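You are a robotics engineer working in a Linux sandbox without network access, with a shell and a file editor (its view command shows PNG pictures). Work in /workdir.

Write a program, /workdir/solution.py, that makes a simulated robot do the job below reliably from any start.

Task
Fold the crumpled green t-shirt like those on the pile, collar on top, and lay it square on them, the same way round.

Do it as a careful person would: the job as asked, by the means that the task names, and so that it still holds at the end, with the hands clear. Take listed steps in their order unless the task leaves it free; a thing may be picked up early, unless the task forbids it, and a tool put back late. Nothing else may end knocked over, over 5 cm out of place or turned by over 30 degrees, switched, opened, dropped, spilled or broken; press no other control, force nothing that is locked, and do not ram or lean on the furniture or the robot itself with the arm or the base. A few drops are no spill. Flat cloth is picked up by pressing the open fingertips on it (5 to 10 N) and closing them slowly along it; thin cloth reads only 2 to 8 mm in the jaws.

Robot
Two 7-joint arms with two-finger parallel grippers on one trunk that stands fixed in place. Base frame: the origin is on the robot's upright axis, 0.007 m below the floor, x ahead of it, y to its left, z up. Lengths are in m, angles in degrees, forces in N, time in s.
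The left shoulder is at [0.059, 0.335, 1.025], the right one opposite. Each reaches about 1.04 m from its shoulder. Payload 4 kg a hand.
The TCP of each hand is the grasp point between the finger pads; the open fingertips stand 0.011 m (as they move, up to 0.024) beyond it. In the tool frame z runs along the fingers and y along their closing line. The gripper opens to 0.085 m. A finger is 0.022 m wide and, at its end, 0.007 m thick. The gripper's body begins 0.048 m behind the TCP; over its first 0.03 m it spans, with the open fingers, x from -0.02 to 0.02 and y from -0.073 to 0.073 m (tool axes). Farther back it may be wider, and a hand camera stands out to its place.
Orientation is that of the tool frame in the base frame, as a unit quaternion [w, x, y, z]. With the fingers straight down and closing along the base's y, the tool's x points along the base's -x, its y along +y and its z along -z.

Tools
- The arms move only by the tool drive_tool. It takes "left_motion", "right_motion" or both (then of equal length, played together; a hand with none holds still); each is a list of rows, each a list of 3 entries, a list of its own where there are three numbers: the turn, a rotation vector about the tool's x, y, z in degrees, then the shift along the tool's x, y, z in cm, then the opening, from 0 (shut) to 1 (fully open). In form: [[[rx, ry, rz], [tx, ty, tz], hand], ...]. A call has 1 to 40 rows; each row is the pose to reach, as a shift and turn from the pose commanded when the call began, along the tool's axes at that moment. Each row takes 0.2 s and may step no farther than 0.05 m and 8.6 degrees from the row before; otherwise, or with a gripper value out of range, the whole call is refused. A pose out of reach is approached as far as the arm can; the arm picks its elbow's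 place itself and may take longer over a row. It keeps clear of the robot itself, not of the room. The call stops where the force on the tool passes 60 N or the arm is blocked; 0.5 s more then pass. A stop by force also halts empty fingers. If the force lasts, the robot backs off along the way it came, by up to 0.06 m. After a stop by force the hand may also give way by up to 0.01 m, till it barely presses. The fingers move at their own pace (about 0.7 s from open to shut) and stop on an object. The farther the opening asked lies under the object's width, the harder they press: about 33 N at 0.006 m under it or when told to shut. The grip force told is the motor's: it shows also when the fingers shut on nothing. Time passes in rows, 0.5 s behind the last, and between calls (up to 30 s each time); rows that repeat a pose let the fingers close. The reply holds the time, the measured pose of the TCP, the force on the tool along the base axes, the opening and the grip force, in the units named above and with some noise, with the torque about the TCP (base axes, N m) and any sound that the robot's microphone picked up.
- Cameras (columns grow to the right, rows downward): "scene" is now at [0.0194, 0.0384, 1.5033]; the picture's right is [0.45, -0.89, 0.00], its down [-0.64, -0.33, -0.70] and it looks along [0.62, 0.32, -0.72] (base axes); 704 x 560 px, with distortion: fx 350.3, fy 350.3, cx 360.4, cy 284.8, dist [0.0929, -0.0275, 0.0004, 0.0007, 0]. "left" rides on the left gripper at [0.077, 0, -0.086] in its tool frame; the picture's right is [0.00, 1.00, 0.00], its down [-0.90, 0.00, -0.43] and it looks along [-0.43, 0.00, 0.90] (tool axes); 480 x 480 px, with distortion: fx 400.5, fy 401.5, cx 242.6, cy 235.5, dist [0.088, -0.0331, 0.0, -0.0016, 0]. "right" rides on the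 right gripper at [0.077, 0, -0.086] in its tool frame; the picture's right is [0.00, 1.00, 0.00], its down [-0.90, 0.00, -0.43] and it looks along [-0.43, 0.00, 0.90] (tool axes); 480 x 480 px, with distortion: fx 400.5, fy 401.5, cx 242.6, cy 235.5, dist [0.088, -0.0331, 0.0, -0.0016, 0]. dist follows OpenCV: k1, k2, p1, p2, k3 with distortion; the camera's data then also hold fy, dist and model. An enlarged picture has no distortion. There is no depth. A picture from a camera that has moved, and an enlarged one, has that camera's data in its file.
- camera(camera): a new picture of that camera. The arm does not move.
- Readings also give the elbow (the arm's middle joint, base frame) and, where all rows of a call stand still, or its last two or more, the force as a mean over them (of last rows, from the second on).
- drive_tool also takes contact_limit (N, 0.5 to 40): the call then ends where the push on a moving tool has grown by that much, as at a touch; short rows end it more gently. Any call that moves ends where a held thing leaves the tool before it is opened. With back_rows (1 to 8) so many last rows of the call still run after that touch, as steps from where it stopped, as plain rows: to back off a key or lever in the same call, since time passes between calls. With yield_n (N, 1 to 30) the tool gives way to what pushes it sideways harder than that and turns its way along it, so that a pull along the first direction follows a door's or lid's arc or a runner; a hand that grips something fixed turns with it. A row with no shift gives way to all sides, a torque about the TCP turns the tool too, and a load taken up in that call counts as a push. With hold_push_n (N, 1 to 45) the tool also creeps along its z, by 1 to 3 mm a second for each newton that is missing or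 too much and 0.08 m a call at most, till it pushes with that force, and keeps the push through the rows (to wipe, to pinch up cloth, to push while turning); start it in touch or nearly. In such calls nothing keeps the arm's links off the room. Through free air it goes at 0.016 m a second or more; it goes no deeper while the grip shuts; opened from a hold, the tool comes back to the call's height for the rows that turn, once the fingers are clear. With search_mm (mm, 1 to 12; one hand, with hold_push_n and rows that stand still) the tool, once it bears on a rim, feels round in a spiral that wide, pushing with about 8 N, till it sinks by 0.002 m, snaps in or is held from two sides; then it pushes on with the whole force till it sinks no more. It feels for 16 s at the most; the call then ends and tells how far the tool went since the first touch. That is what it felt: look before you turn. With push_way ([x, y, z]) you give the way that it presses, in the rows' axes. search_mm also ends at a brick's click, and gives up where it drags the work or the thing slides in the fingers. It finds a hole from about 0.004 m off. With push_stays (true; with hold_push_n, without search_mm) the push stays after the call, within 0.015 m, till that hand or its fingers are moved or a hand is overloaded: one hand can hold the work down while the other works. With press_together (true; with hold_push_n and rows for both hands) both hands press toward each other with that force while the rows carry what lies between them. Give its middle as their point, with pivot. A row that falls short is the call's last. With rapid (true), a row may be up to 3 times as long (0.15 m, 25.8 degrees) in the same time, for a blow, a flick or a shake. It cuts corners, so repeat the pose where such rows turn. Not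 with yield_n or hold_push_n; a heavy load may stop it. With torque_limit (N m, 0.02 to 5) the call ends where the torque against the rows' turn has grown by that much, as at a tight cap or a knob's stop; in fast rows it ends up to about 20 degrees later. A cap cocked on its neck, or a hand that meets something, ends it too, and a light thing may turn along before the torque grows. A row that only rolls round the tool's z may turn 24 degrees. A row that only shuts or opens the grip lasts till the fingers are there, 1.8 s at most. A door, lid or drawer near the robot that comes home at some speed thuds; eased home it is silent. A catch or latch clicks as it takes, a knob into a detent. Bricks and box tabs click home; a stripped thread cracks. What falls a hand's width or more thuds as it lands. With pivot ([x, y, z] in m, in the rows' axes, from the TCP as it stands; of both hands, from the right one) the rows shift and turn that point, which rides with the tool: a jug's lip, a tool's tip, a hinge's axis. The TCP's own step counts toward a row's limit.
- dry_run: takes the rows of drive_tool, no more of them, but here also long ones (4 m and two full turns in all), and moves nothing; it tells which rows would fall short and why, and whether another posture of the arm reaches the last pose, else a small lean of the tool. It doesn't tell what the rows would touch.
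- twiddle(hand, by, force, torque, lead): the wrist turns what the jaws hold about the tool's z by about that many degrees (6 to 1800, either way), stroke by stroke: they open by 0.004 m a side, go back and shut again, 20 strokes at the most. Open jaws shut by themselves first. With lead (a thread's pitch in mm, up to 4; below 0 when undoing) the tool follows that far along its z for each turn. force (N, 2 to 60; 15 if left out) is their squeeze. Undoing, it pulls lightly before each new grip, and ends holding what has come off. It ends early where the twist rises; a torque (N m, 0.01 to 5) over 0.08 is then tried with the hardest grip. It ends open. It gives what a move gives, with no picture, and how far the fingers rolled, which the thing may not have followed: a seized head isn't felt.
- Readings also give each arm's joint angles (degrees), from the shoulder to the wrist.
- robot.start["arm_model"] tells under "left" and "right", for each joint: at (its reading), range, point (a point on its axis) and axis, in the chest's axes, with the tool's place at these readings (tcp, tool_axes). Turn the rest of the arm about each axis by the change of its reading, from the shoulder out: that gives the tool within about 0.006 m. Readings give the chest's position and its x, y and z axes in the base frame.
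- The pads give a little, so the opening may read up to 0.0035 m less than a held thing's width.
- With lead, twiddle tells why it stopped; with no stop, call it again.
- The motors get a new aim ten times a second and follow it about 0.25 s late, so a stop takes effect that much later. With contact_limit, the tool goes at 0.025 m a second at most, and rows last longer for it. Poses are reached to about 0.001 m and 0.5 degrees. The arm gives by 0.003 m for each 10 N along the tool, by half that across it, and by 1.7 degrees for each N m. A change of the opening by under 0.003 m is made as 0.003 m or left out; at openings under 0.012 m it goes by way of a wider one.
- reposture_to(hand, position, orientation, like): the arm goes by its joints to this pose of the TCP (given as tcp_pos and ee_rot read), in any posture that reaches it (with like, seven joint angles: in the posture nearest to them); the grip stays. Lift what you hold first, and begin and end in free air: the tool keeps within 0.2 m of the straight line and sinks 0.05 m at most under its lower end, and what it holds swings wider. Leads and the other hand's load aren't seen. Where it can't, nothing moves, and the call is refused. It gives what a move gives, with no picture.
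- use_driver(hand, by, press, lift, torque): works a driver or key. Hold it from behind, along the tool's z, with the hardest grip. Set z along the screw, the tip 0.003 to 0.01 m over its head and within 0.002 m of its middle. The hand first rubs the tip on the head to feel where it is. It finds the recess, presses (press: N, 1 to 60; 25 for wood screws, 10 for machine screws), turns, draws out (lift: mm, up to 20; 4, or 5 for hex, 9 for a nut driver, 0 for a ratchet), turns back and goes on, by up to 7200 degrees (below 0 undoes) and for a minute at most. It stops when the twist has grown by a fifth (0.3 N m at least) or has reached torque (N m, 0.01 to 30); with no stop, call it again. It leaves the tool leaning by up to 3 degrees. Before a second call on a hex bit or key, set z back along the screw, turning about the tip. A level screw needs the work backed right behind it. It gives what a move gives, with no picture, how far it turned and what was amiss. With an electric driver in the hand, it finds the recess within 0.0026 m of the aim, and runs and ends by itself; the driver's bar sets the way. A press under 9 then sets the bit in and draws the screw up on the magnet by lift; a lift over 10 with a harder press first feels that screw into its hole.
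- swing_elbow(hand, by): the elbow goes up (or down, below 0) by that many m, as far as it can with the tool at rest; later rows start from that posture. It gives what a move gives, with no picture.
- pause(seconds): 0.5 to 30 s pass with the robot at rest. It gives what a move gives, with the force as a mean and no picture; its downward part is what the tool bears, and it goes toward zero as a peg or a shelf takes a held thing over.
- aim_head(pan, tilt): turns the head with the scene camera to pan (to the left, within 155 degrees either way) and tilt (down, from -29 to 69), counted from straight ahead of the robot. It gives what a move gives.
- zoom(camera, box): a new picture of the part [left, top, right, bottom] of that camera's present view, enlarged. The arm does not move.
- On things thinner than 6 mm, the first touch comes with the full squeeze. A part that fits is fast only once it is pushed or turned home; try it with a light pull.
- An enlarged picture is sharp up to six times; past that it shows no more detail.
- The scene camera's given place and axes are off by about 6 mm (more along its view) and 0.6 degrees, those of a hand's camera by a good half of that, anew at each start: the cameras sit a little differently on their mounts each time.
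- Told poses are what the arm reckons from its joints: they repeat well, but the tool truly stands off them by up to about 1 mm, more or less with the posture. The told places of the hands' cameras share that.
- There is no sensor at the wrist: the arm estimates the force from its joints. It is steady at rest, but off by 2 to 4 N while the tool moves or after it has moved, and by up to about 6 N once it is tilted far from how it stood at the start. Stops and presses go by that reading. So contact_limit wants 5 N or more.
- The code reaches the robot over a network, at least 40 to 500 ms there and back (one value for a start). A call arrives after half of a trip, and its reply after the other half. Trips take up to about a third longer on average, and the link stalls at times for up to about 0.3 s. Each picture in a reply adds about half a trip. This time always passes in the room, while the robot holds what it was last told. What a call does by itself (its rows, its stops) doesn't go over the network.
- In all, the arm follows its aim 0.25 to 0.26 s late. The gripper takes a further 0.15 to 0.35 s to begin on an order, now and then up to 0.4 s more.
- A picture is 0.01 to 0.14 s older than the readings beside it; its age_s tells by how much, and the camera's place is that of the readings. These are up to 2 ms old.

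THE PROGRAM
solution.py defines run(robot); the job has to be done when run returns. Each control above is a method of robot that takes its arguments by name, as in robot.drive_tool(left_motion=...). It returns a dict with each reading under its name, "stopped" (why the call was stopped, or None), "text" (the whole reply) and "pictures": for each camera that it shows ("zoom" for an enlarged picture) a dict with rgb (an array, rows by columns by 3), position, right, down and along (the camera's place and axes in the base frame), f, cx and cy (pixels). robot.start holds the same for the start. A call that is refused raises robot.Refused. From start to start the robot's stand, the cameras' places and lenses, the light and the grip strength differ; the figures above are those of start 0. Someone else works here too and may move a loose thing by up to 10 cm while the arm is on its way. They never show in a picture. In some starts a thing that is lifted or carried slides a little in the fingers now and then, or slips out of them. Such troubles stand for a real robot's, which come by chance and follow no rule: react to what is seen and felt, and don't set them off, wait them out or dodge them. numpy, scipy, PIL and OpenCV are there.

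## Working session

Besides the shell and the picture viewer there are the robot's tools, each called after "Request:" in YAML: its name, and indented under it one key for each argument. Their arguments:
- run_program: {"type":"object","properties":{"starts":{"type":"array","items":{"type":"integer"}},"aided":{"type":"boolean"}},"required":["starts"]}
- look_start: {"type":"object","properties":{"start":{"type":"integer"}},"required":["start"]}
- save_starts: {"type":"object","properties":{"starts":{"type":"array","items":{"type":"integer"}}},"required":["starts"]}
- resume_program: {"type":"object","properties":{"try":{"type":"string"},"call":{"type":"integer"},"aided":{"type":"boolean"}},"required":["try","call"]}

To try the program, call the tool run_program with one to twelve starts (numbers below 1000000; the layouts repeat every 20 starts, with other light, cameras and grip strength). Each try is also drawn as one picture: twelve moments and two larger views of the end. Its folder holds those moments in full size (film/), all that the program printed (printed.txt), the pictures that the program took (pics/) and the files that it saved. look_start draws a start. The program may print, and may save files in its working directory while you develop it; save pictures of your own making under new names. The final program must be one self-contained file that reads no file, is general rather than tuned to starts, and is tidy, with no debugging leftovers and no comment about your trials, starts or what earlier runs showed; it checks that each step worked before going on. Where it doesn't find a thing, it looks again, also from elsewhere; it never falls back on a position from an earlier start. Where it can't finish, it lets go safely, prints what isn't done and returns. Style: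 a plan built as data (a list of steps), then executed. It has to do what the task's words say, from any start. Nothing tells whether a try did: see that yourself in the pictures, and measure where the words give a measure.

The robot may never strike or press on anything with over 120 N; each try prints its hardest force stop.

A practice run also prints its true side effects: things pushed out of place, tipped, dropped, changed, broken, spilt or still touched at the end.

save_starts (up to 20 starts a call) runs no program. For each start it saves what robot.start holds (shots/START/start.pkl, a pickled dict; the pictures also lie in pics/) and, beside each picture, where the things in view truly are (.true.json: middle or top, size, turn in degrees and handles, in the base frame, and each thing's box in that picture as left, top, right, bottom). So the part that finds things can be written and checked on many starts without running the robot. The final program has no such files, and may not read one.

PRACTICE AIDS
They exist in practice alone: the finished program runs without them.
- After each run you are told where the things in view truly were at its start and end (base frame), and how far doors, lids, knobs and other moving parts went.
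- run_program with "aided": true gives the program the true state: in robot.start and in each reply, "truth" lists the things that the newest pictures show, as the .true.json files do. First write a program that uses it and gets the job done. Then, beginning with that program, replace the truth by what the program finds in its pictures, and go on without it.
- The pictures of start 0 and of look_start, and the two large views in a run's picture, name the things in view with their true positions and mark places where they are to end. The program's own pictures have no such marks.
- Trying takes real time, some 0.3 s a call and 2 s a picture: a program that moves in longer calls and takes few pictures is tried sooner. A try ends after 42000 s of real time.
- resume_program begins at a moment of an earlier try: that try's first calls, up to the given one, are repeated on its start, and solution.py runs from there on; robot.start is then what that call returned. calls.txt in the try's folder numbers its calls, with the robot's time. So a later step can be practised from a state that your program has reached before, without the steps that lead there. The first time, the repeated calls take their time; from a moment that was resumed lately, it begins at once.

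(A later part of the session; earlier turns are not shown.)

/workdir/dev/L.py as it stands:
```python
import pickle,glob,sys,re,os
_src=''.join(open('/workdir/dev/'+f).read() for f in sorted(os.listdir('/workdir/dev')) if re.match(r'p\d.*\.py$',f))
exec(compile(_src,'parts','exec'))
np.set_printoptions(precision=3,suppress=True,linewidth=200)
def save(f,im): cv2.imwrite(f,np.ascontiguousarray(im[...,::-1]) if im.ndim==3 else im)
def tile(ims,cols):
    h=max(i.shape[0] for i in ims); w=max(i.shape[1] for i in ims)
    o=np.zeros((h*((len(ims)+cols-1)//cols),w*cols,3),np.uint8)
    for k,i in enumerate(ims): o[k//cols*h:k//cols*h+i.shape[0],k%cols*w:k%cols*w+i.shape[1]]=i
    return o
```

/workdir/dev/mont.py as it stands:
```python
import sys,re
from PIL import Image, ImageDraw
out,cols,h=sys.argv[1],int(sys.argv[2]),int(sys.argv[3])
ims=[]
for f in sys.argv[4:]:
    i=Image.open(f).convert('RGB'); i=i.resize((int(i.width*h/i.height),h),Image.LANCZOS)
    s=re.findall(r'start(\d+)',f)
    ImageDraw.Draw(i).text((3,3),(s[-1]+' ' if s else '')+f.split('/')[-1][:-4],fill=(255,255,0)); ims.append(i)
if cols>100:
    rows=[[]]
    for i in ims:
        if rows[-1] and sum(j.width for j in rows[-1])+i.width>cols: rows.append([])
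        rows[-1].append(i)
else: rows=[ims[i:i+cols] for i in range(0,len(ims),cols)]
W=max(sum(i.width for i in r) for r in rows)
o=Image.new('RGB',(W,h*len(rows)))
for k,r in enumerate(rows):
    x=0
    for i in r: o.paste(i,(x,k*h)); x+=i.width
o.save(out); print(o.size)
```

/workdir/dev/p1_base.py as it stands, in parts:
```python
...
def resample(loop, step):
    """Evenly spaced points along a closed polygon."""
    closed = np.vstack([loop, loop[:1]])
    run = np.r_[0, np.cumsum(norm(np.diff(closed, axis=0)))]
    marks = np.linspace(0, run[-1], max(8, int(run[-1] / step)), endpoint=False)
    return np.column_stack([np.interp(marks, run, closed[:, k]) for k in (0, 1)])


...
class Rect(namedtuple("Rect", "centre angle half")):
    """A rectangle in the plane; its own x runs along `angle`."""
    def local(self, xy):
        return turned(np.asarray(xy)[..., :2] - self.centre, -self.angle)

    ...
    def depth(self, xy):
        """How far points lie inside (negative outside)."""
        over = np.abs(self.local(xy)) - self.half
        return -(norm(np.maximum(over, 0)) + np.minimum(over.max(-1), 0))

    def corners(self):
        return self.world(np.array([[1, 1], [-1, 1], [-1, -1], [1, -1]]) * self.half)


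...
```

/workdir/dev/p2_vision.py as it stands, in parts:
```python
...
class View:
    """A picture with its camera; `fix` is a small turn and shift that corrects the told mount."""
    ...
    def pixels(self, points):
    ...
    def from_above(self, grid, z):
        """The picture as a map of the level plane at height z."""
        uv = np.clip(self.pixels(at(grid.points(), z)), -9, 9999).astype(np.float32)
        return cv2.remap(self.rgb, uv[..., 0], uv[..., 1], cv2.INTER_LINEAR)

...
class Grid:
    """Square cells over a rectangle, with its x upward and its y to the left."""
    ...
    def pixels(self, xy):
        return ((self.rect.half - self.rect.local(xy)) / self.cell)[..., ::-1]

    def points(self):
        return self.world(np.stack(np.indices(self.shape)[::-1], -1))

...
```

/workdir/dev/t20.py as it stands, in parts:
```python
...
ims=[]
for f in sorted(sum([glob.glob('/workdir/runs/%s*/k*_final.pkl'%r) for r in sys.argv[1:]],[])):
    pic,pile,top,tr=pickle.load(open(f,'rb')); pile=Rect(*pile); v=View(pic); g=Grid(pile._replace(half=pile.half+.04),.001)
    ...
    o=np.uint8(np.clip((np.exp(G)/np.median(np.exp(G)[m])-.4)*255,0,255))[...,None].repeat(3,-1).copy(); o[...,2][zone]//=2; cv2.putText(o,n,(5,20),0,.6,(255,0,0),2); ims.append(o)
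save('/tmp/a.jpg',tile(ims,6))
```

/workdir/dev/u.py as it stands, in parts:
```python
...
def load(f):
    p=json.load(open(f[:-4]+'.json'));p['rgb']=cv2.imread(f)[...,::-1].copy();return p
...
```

```bash
cd /workdir/dev; cat p1_base.py p2b_shirt.py
```

```text
"""Spread a crumpled t-shirt, fold it to the size of the pile beside it and lay it on that pile."""

from collections import namedtuple
from contextlib import suppress
from functools import cached_property, lru_cache
from itertools import product

import cv2
import numpy as np
from scipy import ndimage, optimize
from scipy.spatial import cKDTree
from scipy.spatial.transform import Rotation

HANDS = ("left", "right")
OTHER = {"left": "right", "right": "left"}
SIDE = {"left": 1.0, "right": -1.0}
UP = np.array([0.0, 0.0, 1.0])


class Setback(Exception):
    """A step did not work; the job can be taken up again from what is then seen."""


class GiveUp(Exception):
    """The job cannot be finished."""


# ---------------------------------------------------------------- plane geometry

def norm(v):
    return np.linalg.norm(v, axis=-1)


def unit(v):
    v = np.asarray(v, float)
    return v / np.maximum(norm(v), 1e-9)[..., None]


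def toward(degrees):
    a = np.radians(degrees)
    return np.stack([np.cos(a), np.sin(a)], -1)


def bearing(v):
    v = np.asarray(v, float)
    return np.degrees(np.arctan2(v[..., 1], v[..., 0]))


def wrap(degrees, period=360.0):
    return (degrees + period / 2) % period - period / 2


def turned(v, degrees):
    v, d = np.asarray(v, float), toward(degrees)
    return np.stack([v[..., 0] * d[..., 0] - v[..., 1] * d[..., 1],
                     v[..., 0] * d[..., 1] + v[..., 1] * d[..., 0]], -1)


def at(xy, z):
    xy = np.asarray(xy, float)[..., :2]
    return np.concatenate([xy, np.broadcast_to(z, xy.shape[:-1])[..., None]], -1)


def resample(loop, step):
    """Evenly spaced points along a closed polygon."""
    closed = np.vstack([loop, loop[:1]])
    run = np.r_[0, np.cumsum(norm(np.diff(closed, axis=0)))]
    marks = np.linspace(0, run[-1], max(8, int(run[-1] / step)), endpoint=False)
    return np.column_stack([np.interp(marks, run, closed[:, k]) for k in (0, 1)])


def signed_area(loop):
    ahead = np.roll(loop, -1, 0)
    return 0.5 * float(np.sum(loop[:, 0] * ahead[:, 1] - loop[:, 1] * ahead[:, 0]))


def normals(loop, reach=1):
    """Outward normals of an anticlockwise loop."""
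    return turned(unit(np.roll(loop, -reach, 0) - np.roll(loop, reach, 0)), -90.0)


class Rect(namedtuple("Rect", "centre angle half")):
    """A rectangle in the plane; its own x runs along `angle`."""

    def local(self, xy):
        return turned(np.asarray(xy)[..., :2] - self.centre, -self.angle)

    def world(self, xy):
        return self.centre + turned(xy, self.angle)

    def each(self, points):
        """`world` for a whole array of frames, with the points along the last axis but one."""
        return self.centre[..., None, :] + turned(np.asarray(points)[..., :2], np.asarray(self.angle)[..., None])

    def depth(self, xy):
        """How far points lie inside (negative outside)."""
        over = np.abs(self.local(xy)) - self.half
        return -(norm(np.maximum(over, 0)) + np.minimum(over.max(-1), 0))

    def corners(self):
        return self.world(np.array([[1, 1], [-1, 1], [-1, -1], [1, -1]]) * self.half)


def hull(points):
    return np.float64(cv2.approxPolyDP(cv2.convexHull(np.float32(points)), 0.005, True)[:, 0])


def bounding_rect(points):
    centre, size, angle = cv2.minAreaRect(np.float32(points))
    return Rect(np.array(centre), float(angle), np.array(size) / 2)


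# ---------------------------------------------------------------- the shirt's shape

# The flat shirt in its own frame: x toward the collar, 0 at the two points of the neck.
NECK, SLEEVE, CUFF, ARMPIT, HEM = np.array([[0.0, 0.054], [-0.123, 0.248], [-0.204, 0.189],
                                            [-0.197, 0.153], [-0.43, 0.157]])
MIRROR = np.array([1.0, -1.0])
HALF_PATTERN = np.array([[-0.021, 0.01], [-0.014, 0.034], NECK, [-0.022, 0.086], SLEEVE, CUFF, ARMPIT, HEM])
PATTERN = np.vstack([HALF_PATTERN, HALF_PATTERN[::-1] * MIRROR])
CHEST, MIDDLE = np.array([[-0.118, 0.0], [-0.22, 0.0]])

Match = namedtuple("Match", "frame score")


class Pattern:
    """An outline that can be looked for in what is seen, also where only a part of it lies open."""

    def __init__(self, polygon, corners):
        self.loop = resample(polygon, 0.004)
        self.normals = normals(self.loop, 3)
        self.grid = Grid(Rect(np.array([-0.2, 0.0]), 0.0, np.array([0.4, 0.4])), 0.004)
        self.nearest = cKDTree(self.loop).query(self.grid.points())[1]
        self.flanks = (cKDTree(self.loop).query(corners)[1][:, None, None]
                       + np.array([[-1], [1]]) * np.array([3, 5, 7])) % len(self.loop)

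    def compare(self, points, facing, slack):
        """For points in the pattern's frame: how far outside they lie, its normal, and their agreement."""
        cell = np.clip(np.int32(self.grid.pixels(points) + 0.5), 0, self.grid.shape[0] - 1)
        index = self.nearest[cell[..., 1], cell[..., 0]]
        away, normal = points - self.loop[index], self.normals[index]
        agree = np.exp(-0.5 * (norm(away) / slack) ** 2 + 8 * (np.sum(facing * normal, -1) - 1))
        return np.sum(away * normal, -1), normal, agree

    def settle(self, points, facing, centres, angles, weights=1.0):
        """Moves trial frames till the edges that agree with the pattern lie on it."""
        for slack in (0.016, 0.012, 0.009, 0.007):
            own = turned(points - centres[:, None], -angles[:, None])
            outside, normal, agree = self.compare(own, turned(facing, -angles[:, None]), slack)
            agree = agree * weights + 1e-9
            pivot = np.sum(own * agree[..., None], 1) / agree.sum(1)[:, None]
            lever = np.sum(turned(own - pivot[:, None], 90.0) * normal, -1) / 0.1
            slopes = np.concatenate([normal, lever[..., None]], -1)
            weighted = np.swapaxes(slopes * agree[..., None], 1, 2)
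            step = np.linalg.solve(weighted @ slopes + 0.3 * np.eye(3), weighted @ outside[..., None])[..., 0]
            turn = np.degrees(step[:, 2] / 0.1)
            centres = centres + turned(pivot + step[:, :2] - turned(pivot, turn), angles)
            angles = angles + turn
        return centres, angles

    def find(self, outline, expected=None):
        """The frame in which most of the outline, and of its corners, is the pattern's; the score is in m."""
        points, facing = outline[::2], normals(outline, 3)[::2]
        own, own_facing = self.loop[::2], self.normals[::2]
        differences = bearing(facing)[:, None] - bearing(own_facing)
        low, cell, size = points.mean(0) - 0.48, 0.012, 80
        centres, angles = [], np.arange(0.0, 360.0, 4.0)
        for angle in angles:
            i, j = np.nonzero(np.abs(wrap(differences - angle)) < 14)
            cells = np.clip(np.int32((points[i] - turned(own[j], angle) - low) / cell + 0.5), 0, size - 1)
            votes = np.bincount(cells @ [size, 1], minlength=size * size).reshape(size, size)
            votes = cv2.GaussianBlur(np.float32(votes), (3, 3), 0.7)
            peaks = votes * (votes >= cv2.dilate(votes, np.ones((5, 5))))
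            centres += [low + cell * np.array(divmod(k, size)) for k in np.argpartition(-peaks.ravel(), 3)[:3]]
        centres, angles = self.settle(points, facing, np.array(centres), np.repeat(angles, 3))
        outside, _, agree = self.compare(turned(points - centres[:, None], -angles[:, None]),
                                         turned(facing, -angles[:, None]), 0.007)
        flanks = centres[:, None, None, None] + turned(self.loop[self.flanks], angles[:, None, None, None])
        gaps, index = cKDTree(outline).query(flanks)
        alike = np.sum(normals(outline, 3)[index] * turned(self.normals[self.flanks], angles[:, None, None, None]), -1)
        corners = np.exp(-0.5 * (gaps / 0.009) ** 2 + 6 * (alike - 1)).mean(-1).min(-1).sum(-1)
        scores = 0.008 * (agree.sum(1) - np.clip((outside - 0.012) / 0.05, 0, 1).sum(1)) + 0.1 * corners
        if expected is not None:
            astray = norm(centres + turned(MIDDLE, angles) - expected.world(MIDDLE))
            scores = scores + 0.2 * (astray < 0.08) * (np.abs(wrap(angles - expected.angle)) < 20)
        best = np.argmax(scores)
        return Match(Rect(centres[best], wrap(angles[best]), None), scores[best])

    def near(self, outline, frame, spot, reach=0.08):
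        """The frame that fits the outline best around one spot of the pattern."""
        weights = np.exp(-0.5 * (norm(frame.local(outline) - spot) / reach) ** 2)
        centres, angles = self.settle(outline, normals(outline, 3), frame.centre[None], np.array([frame.angle]), weights)
        return Rect(centres[0], angles[0], None)


def both_sides(*points):
    return np.array([point * flip for point in points for flip in (1.0, MIRROR)])


SHIRT = Pattern(PATTERN, both_sides(NECK, SLEEVE, CUFF, ARMPIT, HEM))
```

```bash
cd /workdir/dev; cat > t22.py <<'EOF'
from L import *
import time
def relief(views, grid, levels):
    def grain(view, z):
        light = np.log(np.float32(view.from_above(grid, z)).sum(-1) + 8)
        detail = cv2.GaussianBlur(light, (0, 0), 1.2) - cv2.GaussianBlur(light, (0, 0), 6)
        return detail / np.sqrt(cv2.GaussianBlur(detail ** 2, (0, 0), 4) + 0.01 ** 2)
    costs = np.array([cv2.GaussianBlur(np.var([grain(view, z) for view in views], 0), (0, 0), 6) for z in levels])
    return levels[np.argmin(costs, 0)], costs.min(0)
ims=[]
for f in sorted(sum([glob.glob('/workdir/runs/%s*/k*_final.pkl'%r) for r in sys.argv[1:]],[])):
    pic,pile,top,tr=pickle.load(open(f,'rb')); pile=Rect(*pile); vs=[View(p) for p in pickle.load(open(f.replace('final','stereo'),'rb'))]
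    g=Grid(pile._replace(half=pile.half+.04),.001); t0=time.time()
    H,c=relief(vs,g,top+np.arange(-.044,.07,.002)); H=H-top
    t=sorted(tr['pile'],key=lambda x:-x[0][2])[0]; h=tr['shirt']['top_z']-t[0][2]-.0105
    o=cv2.applyColorMap(np.uint8(np.clip((H+.01)/.07,0,1)*255),cv2.COLORMAP_JET)[...,::-1].copy()
    T=Rect(np.array(t[0][:2]),t[1],np.array([.1145,.0945]))
    for p in resample(T.corners(),.01): cv2.circle(o,tuple(int(x) for x in g.pixels(p)),1,(255,255,255),-1)
    inner=(np.abs(pile.local(g.points()))<pile.half-.02).all(-1)
    n=f.split('runs/')[1].split('/')[0].replace('_start','/'); cv2.putText(o,n+' h%d'%(1000*h),(5,20),0,.6,(255,255,255),2)
    print(n,'h %d'%(1000*h),'top_z-top %d'%(1000*(tr['shirt']['top_z']-top)),np.int32(1000*np.percentile(H[inner],[1,10,50,90,99])),'table',np.int32(1000*np.median(H[pile.depth(g.points())<-.03])),'%.1fs'%(time.time()-t0))
    ims+=[o,vs[1].from_above(g,top+.02)]
save('/tmp/a.jpg',tile(ims,8))
EOF
python t22.py 017
```

```text
017/107 h 46 top_z-top 47 [ 6 14 22 32 40] table -38 2.1s
017/15 h 47 top_z-top 51 [20 26 32 40 48] table -20 1.5s
017/2000 h 28 top_z-top 32 [12 14 18 30 34] table -32 1.4s
017/2001 h 33 top_z-top 34 [10 16 24 30 32] table -36 1.3s
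017/2007 h 35 top_z-top 36 [14 18 22 28 34] table -38 1.4s
017/2008 h 32 top_z-top 36 [26 30 34 40 44] table 22 1.4s
017/2009 h 41 top_z-top 43 [ 4  8 14 20 32] table -24 1.4s
017/2014 h 50 top_z-top 55 [10 20 30 48 54] table -8 1.4s
017/2016 h 39 top_z-top 40 [ 2 10 14 20 28] table -40 1.4s
017/2019 h 46 top_z-top 48 [22 24 30 40 48] table 26 1.3s
017/47 h 35 top_z-top 40 [22 26 32 40 44] table -20 1.5s
```

View /tmp/a.jpg

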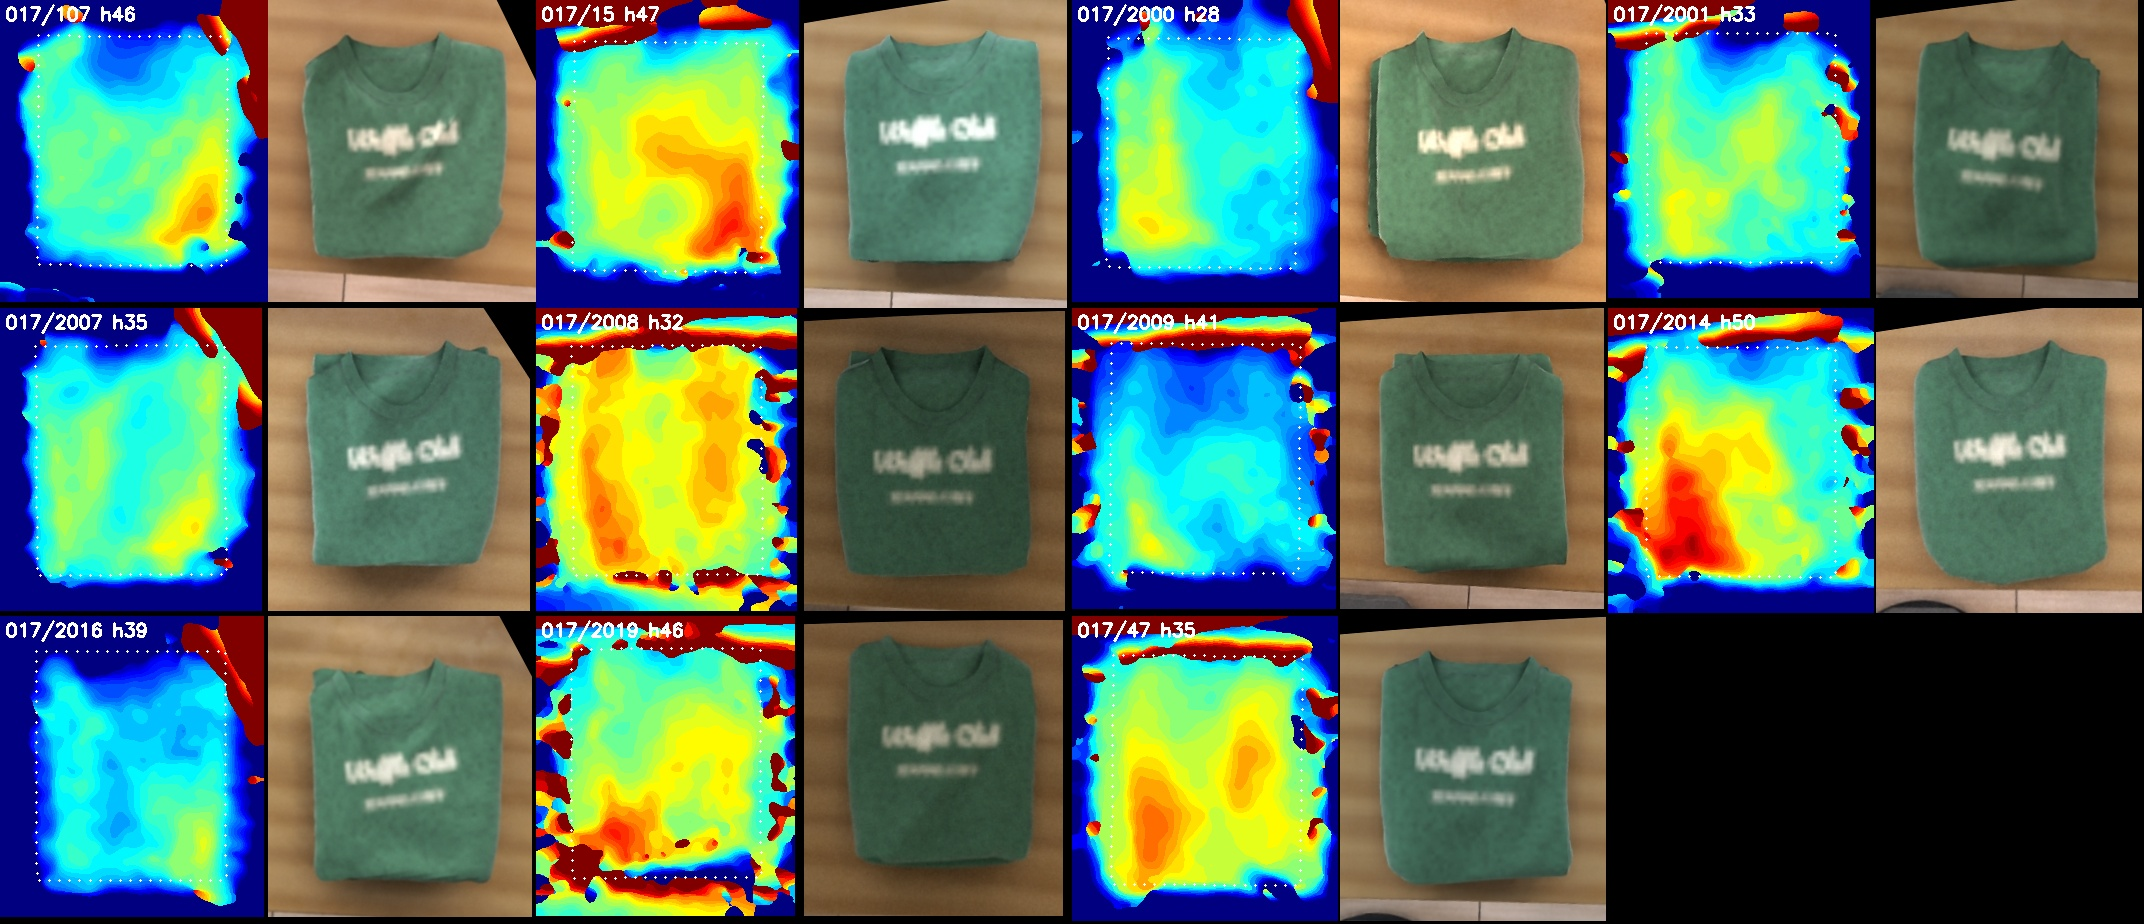

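```bash
cd /workdir/dev; for s in 107 15 2014 2019 2009 2016 47 2008 2001 2007 2000; do echo "== $s"; awk '/STEP fold the sides/{f=1} /STEP have it lie/{f=0} f' ../runs/017_start$s/log.txt | grep -E "last fold|REPINCH" | cut -c1-200; awk '/STEP fold the sides/{f=1} /STEP have it lie/{f=0} f' ../runs/017_start$s/log.txt | grep -A2 hold_push | grep -o "^      [lr] \| w [0-9.]*" | tr '\n' ' '; echo; grep "^final" ../runs/017_start$s/log.txt; done
F=""; for s in 107 15 2014 2019 2009; do d=../runs/017_start$s; c=$(ls $d/d*_crease.jpg | head -1); n=$(basename $c | cut -c2-4); a=$(ls $d/d*_air.jpg | awk -F/ -v n=$n '{if (substr($NF,2,3)>n) print}' | head -1); F="$F $c $a $(ls $d/d*_side.jpg | head -1)"; done; python mont.py /tmp/b.jpg 6 400 $F
```

```text
== 107
last fold cost 95 grip 35 swing 5 tilt 25 side 1 ('left', 'right') askew [0, 0] leans [-9.  0. 21.  0.] [ 20. -44.  20. -12.] [-23. -27.   0. -25.]
      l   w 0.0077       r   w 0.0049 
final nearC [90 90] nearW [-105   80] farC [  98 -107] farW [-93 -82] neck [108   4] h 46
== 15
last fold cost 139 grip 68 swing 4 tilt 25 side 1 ('left', 'right') askew [0, 0] leans [18. -0. 45. -0.] [ 47. -44.   3.   7.] [ 15. -34.  20.   4.]
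      l   w 0.0048       r   w 0.0048 
final nearC [103  89] nearW [-104   88] farC [112 -94] farW [-98 -70] neck [113   3] h 47
== 2014
last fold cost 103 grip 38 swing 41 tilt 25 side -1 ('right', 'left') askew [0, 0] leans [-9.  0. 18. -0.] [-3. 16.  3. -7.] [ -0.  25.  27. -14.]
      l   w 0.0037       r   w 0.0048 
final nearC [95 88] nearW [-103   62] farC [102 -98] farW [-100  -93] neck [109   7] h 50
== 2019
last fold cost 132 grip 79 swing 30 tilt 25 side -1 ('right', 'left') askew [24, 0] leans [ 8.  4. 27. -0.] [ 15.   3.  18. -19.] [ 11.  24.  32. -19.]
REPINCH {'right': 0.0044}
      l   w 0.0048       r   w 0.0044       r   w 0.0065 
final nearC [106  88] nearW [-88  76] farC [ 95 -93] farW [-94 -88] neck [116  -1] h 46
== 2009
last fold cost 108 grip 38 swing 39 tilt 25 side -1 ('right', 'left') askew [0, 0] leans [ 0.  0. 27. -0.] [-4. 24.  3. -7.] [ -0.  25.  25. -17.]
      l   w 0.0044       r   w 0.0048 
final nearC [109  81] nearW [-105   85] farC [109 -81] farW [-105  -97] neck [97  1] h 41
== 2016
last fold cost 106 grip 37 swing -2 tilt 25 side 1 ('left', 'right') askew [0, 0] leans [ 0.  0. 24. -0.] [ 28. -56.  28. -16.] [  0. -25.  31. -27.]
      l   w 0.0076       r   w 0.0056 
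final nearC [101  92] nearW [-113   81] farC [  94 -102] farW [-112  -82] neck [97 11] h 39
== 47
last fold cost 107 grip 44 swing 6 tilt 25 side -1 ('right', 'left') askew [0, 0] leans [ 3. -0. 27.  0.] [-6. 15.  3. -7.] [ -0.  25.  29. -14.]
      l   w 0.0051       r   w 0.0075 
final nearC [93 92] nearW [-97  80] farC [ 90 -90] farW [-104  -90] neck [106  -1] h 35
== 2008
last fold cost 108 grip 44 swing 48 tilt 25 side -1 ('right', 'left') askew [0, 0] leans [ 0.  0. 27.  0.] [  7.  18.   6. -15.] [  5.  25.  29. -20.]
      l   w 0.0048       r   w 0.0071 
final nearC [110  81] nearW [-107   83] farC [ 82 -93] farW [-106  -90] neck [105   0] h 32
== 2001
last fold cost 103 grip 34 swing 42 tilt 25 side -1 ('right', 'left') askew [0, 0] leans [ 0.  0. 27. -0.] [-5. 15.  3. -7.] [ -0.  25.  26. -14.]
      l   w 0.0053       r   w 0.0049 
final nearC [101  85] nearW [-103   84] farC [ 94 -83] farW [-112  -84] neck [104  -5] h 33
== 2007
last fold cost 81 grip 36 swing 2 tilt 25 side 1 ('left', 'right') askew [0, 0] leans [ 0.  0. 27. -0.] [ 23. -38.  23. -10.] [-16. -25.   9. -26.]
      l   w 0.0048       r   w 0.0048 
final nearC [109  85] nearW [-104   88] farC [113 -89] farW [-97 -75] neck [100   2] h 35
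== 2000
last fold cost 111 grip 35 swing 10 tilt 25 side 1 ('left', 'right') askew [0, 0] leans [ 0.  0. 27.  0.] [ 26. -67.  35. -28.] [ -8. -26.  23. -28.]
REPINCH {'left': 0.0039}
      l   w 0.0039       r   w 0.0039       l   w 0.0059 
final nearC [103  86] nearW [-102   79] farC [  98 -118] farW [ -87 -125] neck [117   5] h 28
(2856, 1200)
```

View /tmp/b.jpg

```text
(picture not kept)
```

```bash
cd /workdir/dev; ls old old/015; grep -n -B2 -A22 "def lay(self, along" ../runs/015_start*/solution.py | head -50 | cut -d- -f2- | cut -c1-220; d=$(ls -d ../runs/015_start* | head -1); sed -n '/^_run = run/,$p' $d/solution.py | cut -c1-220; ls ../runs | cut -c1-3 | uniq -c
```

```text
old:
013
015
dbg.py
fake.py
p1_base.py
p2_vision.py
p2b_shirt.py
p3_arms.py
p4_cell.py

old/015:
dbg.py
p1_base.py
p2_vision.py
p2b_shirt.py
p3_arms.py
p4_cell.py
p5_bench.py
p6_job.py
pe.py
pl.py
pw.py
v1.py
1391-                                     + 3 * max(0.035 - bench.table.depth(pile.corners()).min(), 0)))
1392-
../runs/015_start0/solution.py:1393:    def lay(self, along, side):
1394-        """Lays the hanging shirt down in three: the far sleeve first, back to the far crease, and over again."""
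1395-        land, drag, more, sink, lead = TUNE["zig"]
1396-        far, near = land - 0.095 - sink - more, self.home.half[1] - 0.014
1397-        stages = [(land + 0.09 + drag, 0.34, 1), (land + 0.08 + drag, 0.325, 1), (land, 0.245, 1), (far, 0.15 - sink, 1),
1398-                  (far + 0.01, 0.145 - sink, 1), (near - 0.02, 0.03, 0), (near, 0.016, 0)]
1399-        way = [[[along[0] + 0.001, y * side, self.height + z],
1400-                [along[1] - 0.001, (y - lead * led) * side, self.height + z]] for y, z, led in stages]
1401-        return Lay(np.array(way), None, 0.07, 25.0)
1402-
1403-    def room(self, station, cloth):
1404-        """How far points of the shirt keep from the pile on its way to a station."""
1405-        passage = Rect((self.home.centre + station.centre) / 2, self.home.angle,
1406-                       self.home.half + np.abs(self.home.local(station.centre)) / 2)
1407-        return -passage.depth(cloth).max(-1) - 0.025
1408-
1409-    def twist(self, legs, side, pile):
1410-        """By how much the fingers have to lean otherwise than is best for the cloth."""
1411-        return sum(norm(legs[-1][hand].lean - turned([0.0, -25.0 * side], pile.angle)) + norm(legs[-3][hand].lean) / 2
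1412-                   for hand in HANDS) + TUNE["shift"] * norm(pile.centre - self.home.centre)
1413-
1414-    @cached_property
1415-    def twists(self):
-
1391-                                     + 3 * max(0.035 - bench.table.depth(pile.corners()).min(), 0)))
1392-
../runs/015_start1/solution.py:1393:    def lay(self, along, side):
1394-        """Lays the hanging shirt down in three: the far sleeve first, back to the far crease, and over again."""
1395-        land, drag, more, sink, lead = TUNE["zig"]
1396-        far, near = land - 0.095 - sink - more, self.home.half[1] - 0.014
1397-        stages = [(land + 0.09 + drag, 0.34, 1), (land + 0.08 + drag, 0.325, 1), (land, 0.245, 1), (far, 0.15 - sink, 1),
1398-                  (far + 0.01, 0.145 - sink, 1), (near - 0.02, 0.03, 0), (near, 0.016, 0)]
1399-        way = [[[along[0] + 0.001, y * side, self.height + z],
1400-                [along[1] - 0.001, (y - lead * led) * side, self.height + z]] for y, z, led in stages]
1401-        return Lay(np.array(way), None, 0.07, 25.0)
1402-
1403-    def room(self, station, cloth):
1404-        """How far points of the shirt keep from the pile on its way to a station."""
1405-        passage = Rect((self.home.centre + station.centre) / 2, self.home.angle,
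1406-                       self.home.half + np.abs(self.home.local(station.centre)) / 2)
1407-        return -passage.depth(cloth).max(-1) - 0.025
1408-
1409-    def twist(self, legs, side, pile):
1410-        """By how much the fingers have to lean otherwise than is best for the cloth."""
1411-        return sum(norm(legs[-1][hand].lean - turned([0.0, -25.0 * side], pile.angle)) + norm(legs[-3][hand].lean) / 2
1412-                   for hand in HANDS) + TUNE["shift"] * norm(pile.centre - self.home.centre)
1413-
1414-    @cached_property
_run = run
def run(robot):
    try:
        _run(robot)
    except Exception as e:
        LOG(_tb.format_exc()); print("CRASH", repr(e)[:100])

LAST_RESTART = 250.0
STARTS = [1, 2, 5, 16, 27, 14, 19, 15, 0, 3, 12, 7]
_k = STARTS.index(START) if START in STARTS else START % 12
TUNE = dict(tops=(0, 0.006, 0.008), hem=-0.04, way=0, shift=60, zig=(-0.037, 0, 0.04, 0, 0))
LOG(TUNE)

ZIGS = [(-0.037, 0, 0, 0, 0), (-0.037, 0, 0.03, 0, 0), (-0.037, 0, 0.055, 0, 0), (-0.06, 0, 0, 0, 0), (-0.01, 0.0, 0.075, 0, 0),
        (-0.037, 0, 0.02, 0.025, 0), (-0.05, 0.04, 0.02, 0, 0.02)]
_carry = Bench.carry
def _carry2(b, sight, plan, thickness=0.003, least=(SOME_CLOTH,) * 2):
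    if plan.lay.cover is not None or getattr(b, "tried", 0): return _carry(b, sight, plan, thickness, least)
    arms, order = b.arms, plan.grip.order
    b.pinch(plan.grip.poses, sight.outline.mean(0), thickness, dict(zip(order, least)))
    b.tried = 1
    arms.move(*plan.legs[:6])
    side = np.sign(plan.lay.way[-1, 0, 1]); along = plan.lay.way[-1, :, 0] - [0.001, -0.001]; last = LastFold(b, plan.frame); usual = TUNE["zig"]
    headings = [plan.legs[-1][h].heading for h in order]; up = []
    for zig in ZIGS[_k % 7:] + ZIGS[:_k % 7] + [usual]:
        TUNE["zig"] = zig; lay = last.lay(along, side); TUNE["zig"] = usual
        legs = b.planner().lay_legs(order, headings, lay, plan.frame)
        if not legs: LOG("zig", zig, "impossible"); continue
        try:
            arms.move(*up, legs[0], {**legs[0], "rows": 3})
            if not up or zig is usual: AIR(b)
            arms.move(*legs[1:])
        except Setback as e: LOG("zig", zig, e); continue
        pic = b.zoom(at(b.pile._replace(half=b.pile.half + .06).corners(), b.pile_top))
        SAVE("zig", View(pic).rgb); DUMP("zig", (pic, b.fix, tuple(plan.frame), b.pile_top, dict(TRUTH), side, zig, {h: tuple(p) for h, p in arms.pose.items()}))
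        LOG("zig", zig, CORNERS(side), "w", [arms.width(h) for h in order])
        way = lay.way[[2, 2, 2]].copy(); way[:, :, 1] = 0.02 * side; way[:, :, 2] = last.height + 0.2
        up = (b.planner().lay_legs(order, headings, lay._replace(way=way, speed=0.15, tilt=0.0), plan.frame) or [legs[2]])[:1]
    onward = turned(np.subtract(*plan.lay.way[[-1, -2], 1, :2]), plan.frame.angle)
    b.let_go(*HANDS, away=0.035 * unit(onward)); b.park(); b.side = side
Bench.carry = _carry2
_inspect = Job.inspect
def _inspect2(job):
    b = job.bench; arms = b.arms
    try: _inspect(job)
    except Setback as e: LOG("would be SETBACK", e)
    LOG("before pat", CORNERS(b.side))
    for k, spots in enumerate([[(-0.085, -0.065), (-0.02, -0.065), (0.05, -0.065)], [(-0.085, 0.06), (0.05, 0.06)]]):
        spots = b.top_shirt.world(np.array(spots) * [1, b.side]); hand = nearer_hand(*spots)
        for xy in spots:
            p = easy_pose(hand, xy, b.pile_top + 0.06, gap=0.0)
            if norm(arms.pose[hand].tip - p.tip) > 0.17: b.go({hand: p})
            arms.move({hand: p}, {hand: shifted(p, -0.02 * UP), "speed": GENTLE})
            arms.move({hand: shifted(p, -0.05 * UP)}, speed=0.025, contact_limit=6); LOG("pat down to %.3f" % (arms.pose[hand].tip[2] - b.pile_top))
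            arms.move({hand: p}, speed=GENTLE)
        b.park()
        SAVE("pat", View(b.zoom(at(b.pile._replace(half=b.pile.half + .04).corners(), b.pile_top))).rgb)
        LOG("after pat", CORNERS(b.side))
PLAN[6] = PLAN[6]._replace(action=_inspect2)
      1 002
      1 003
      4 005
     12 006
     12 007
     12 008
      7 009
      1 010
      1 011
     12 012
     12 013
     10 014
     12 015
     12 017
```

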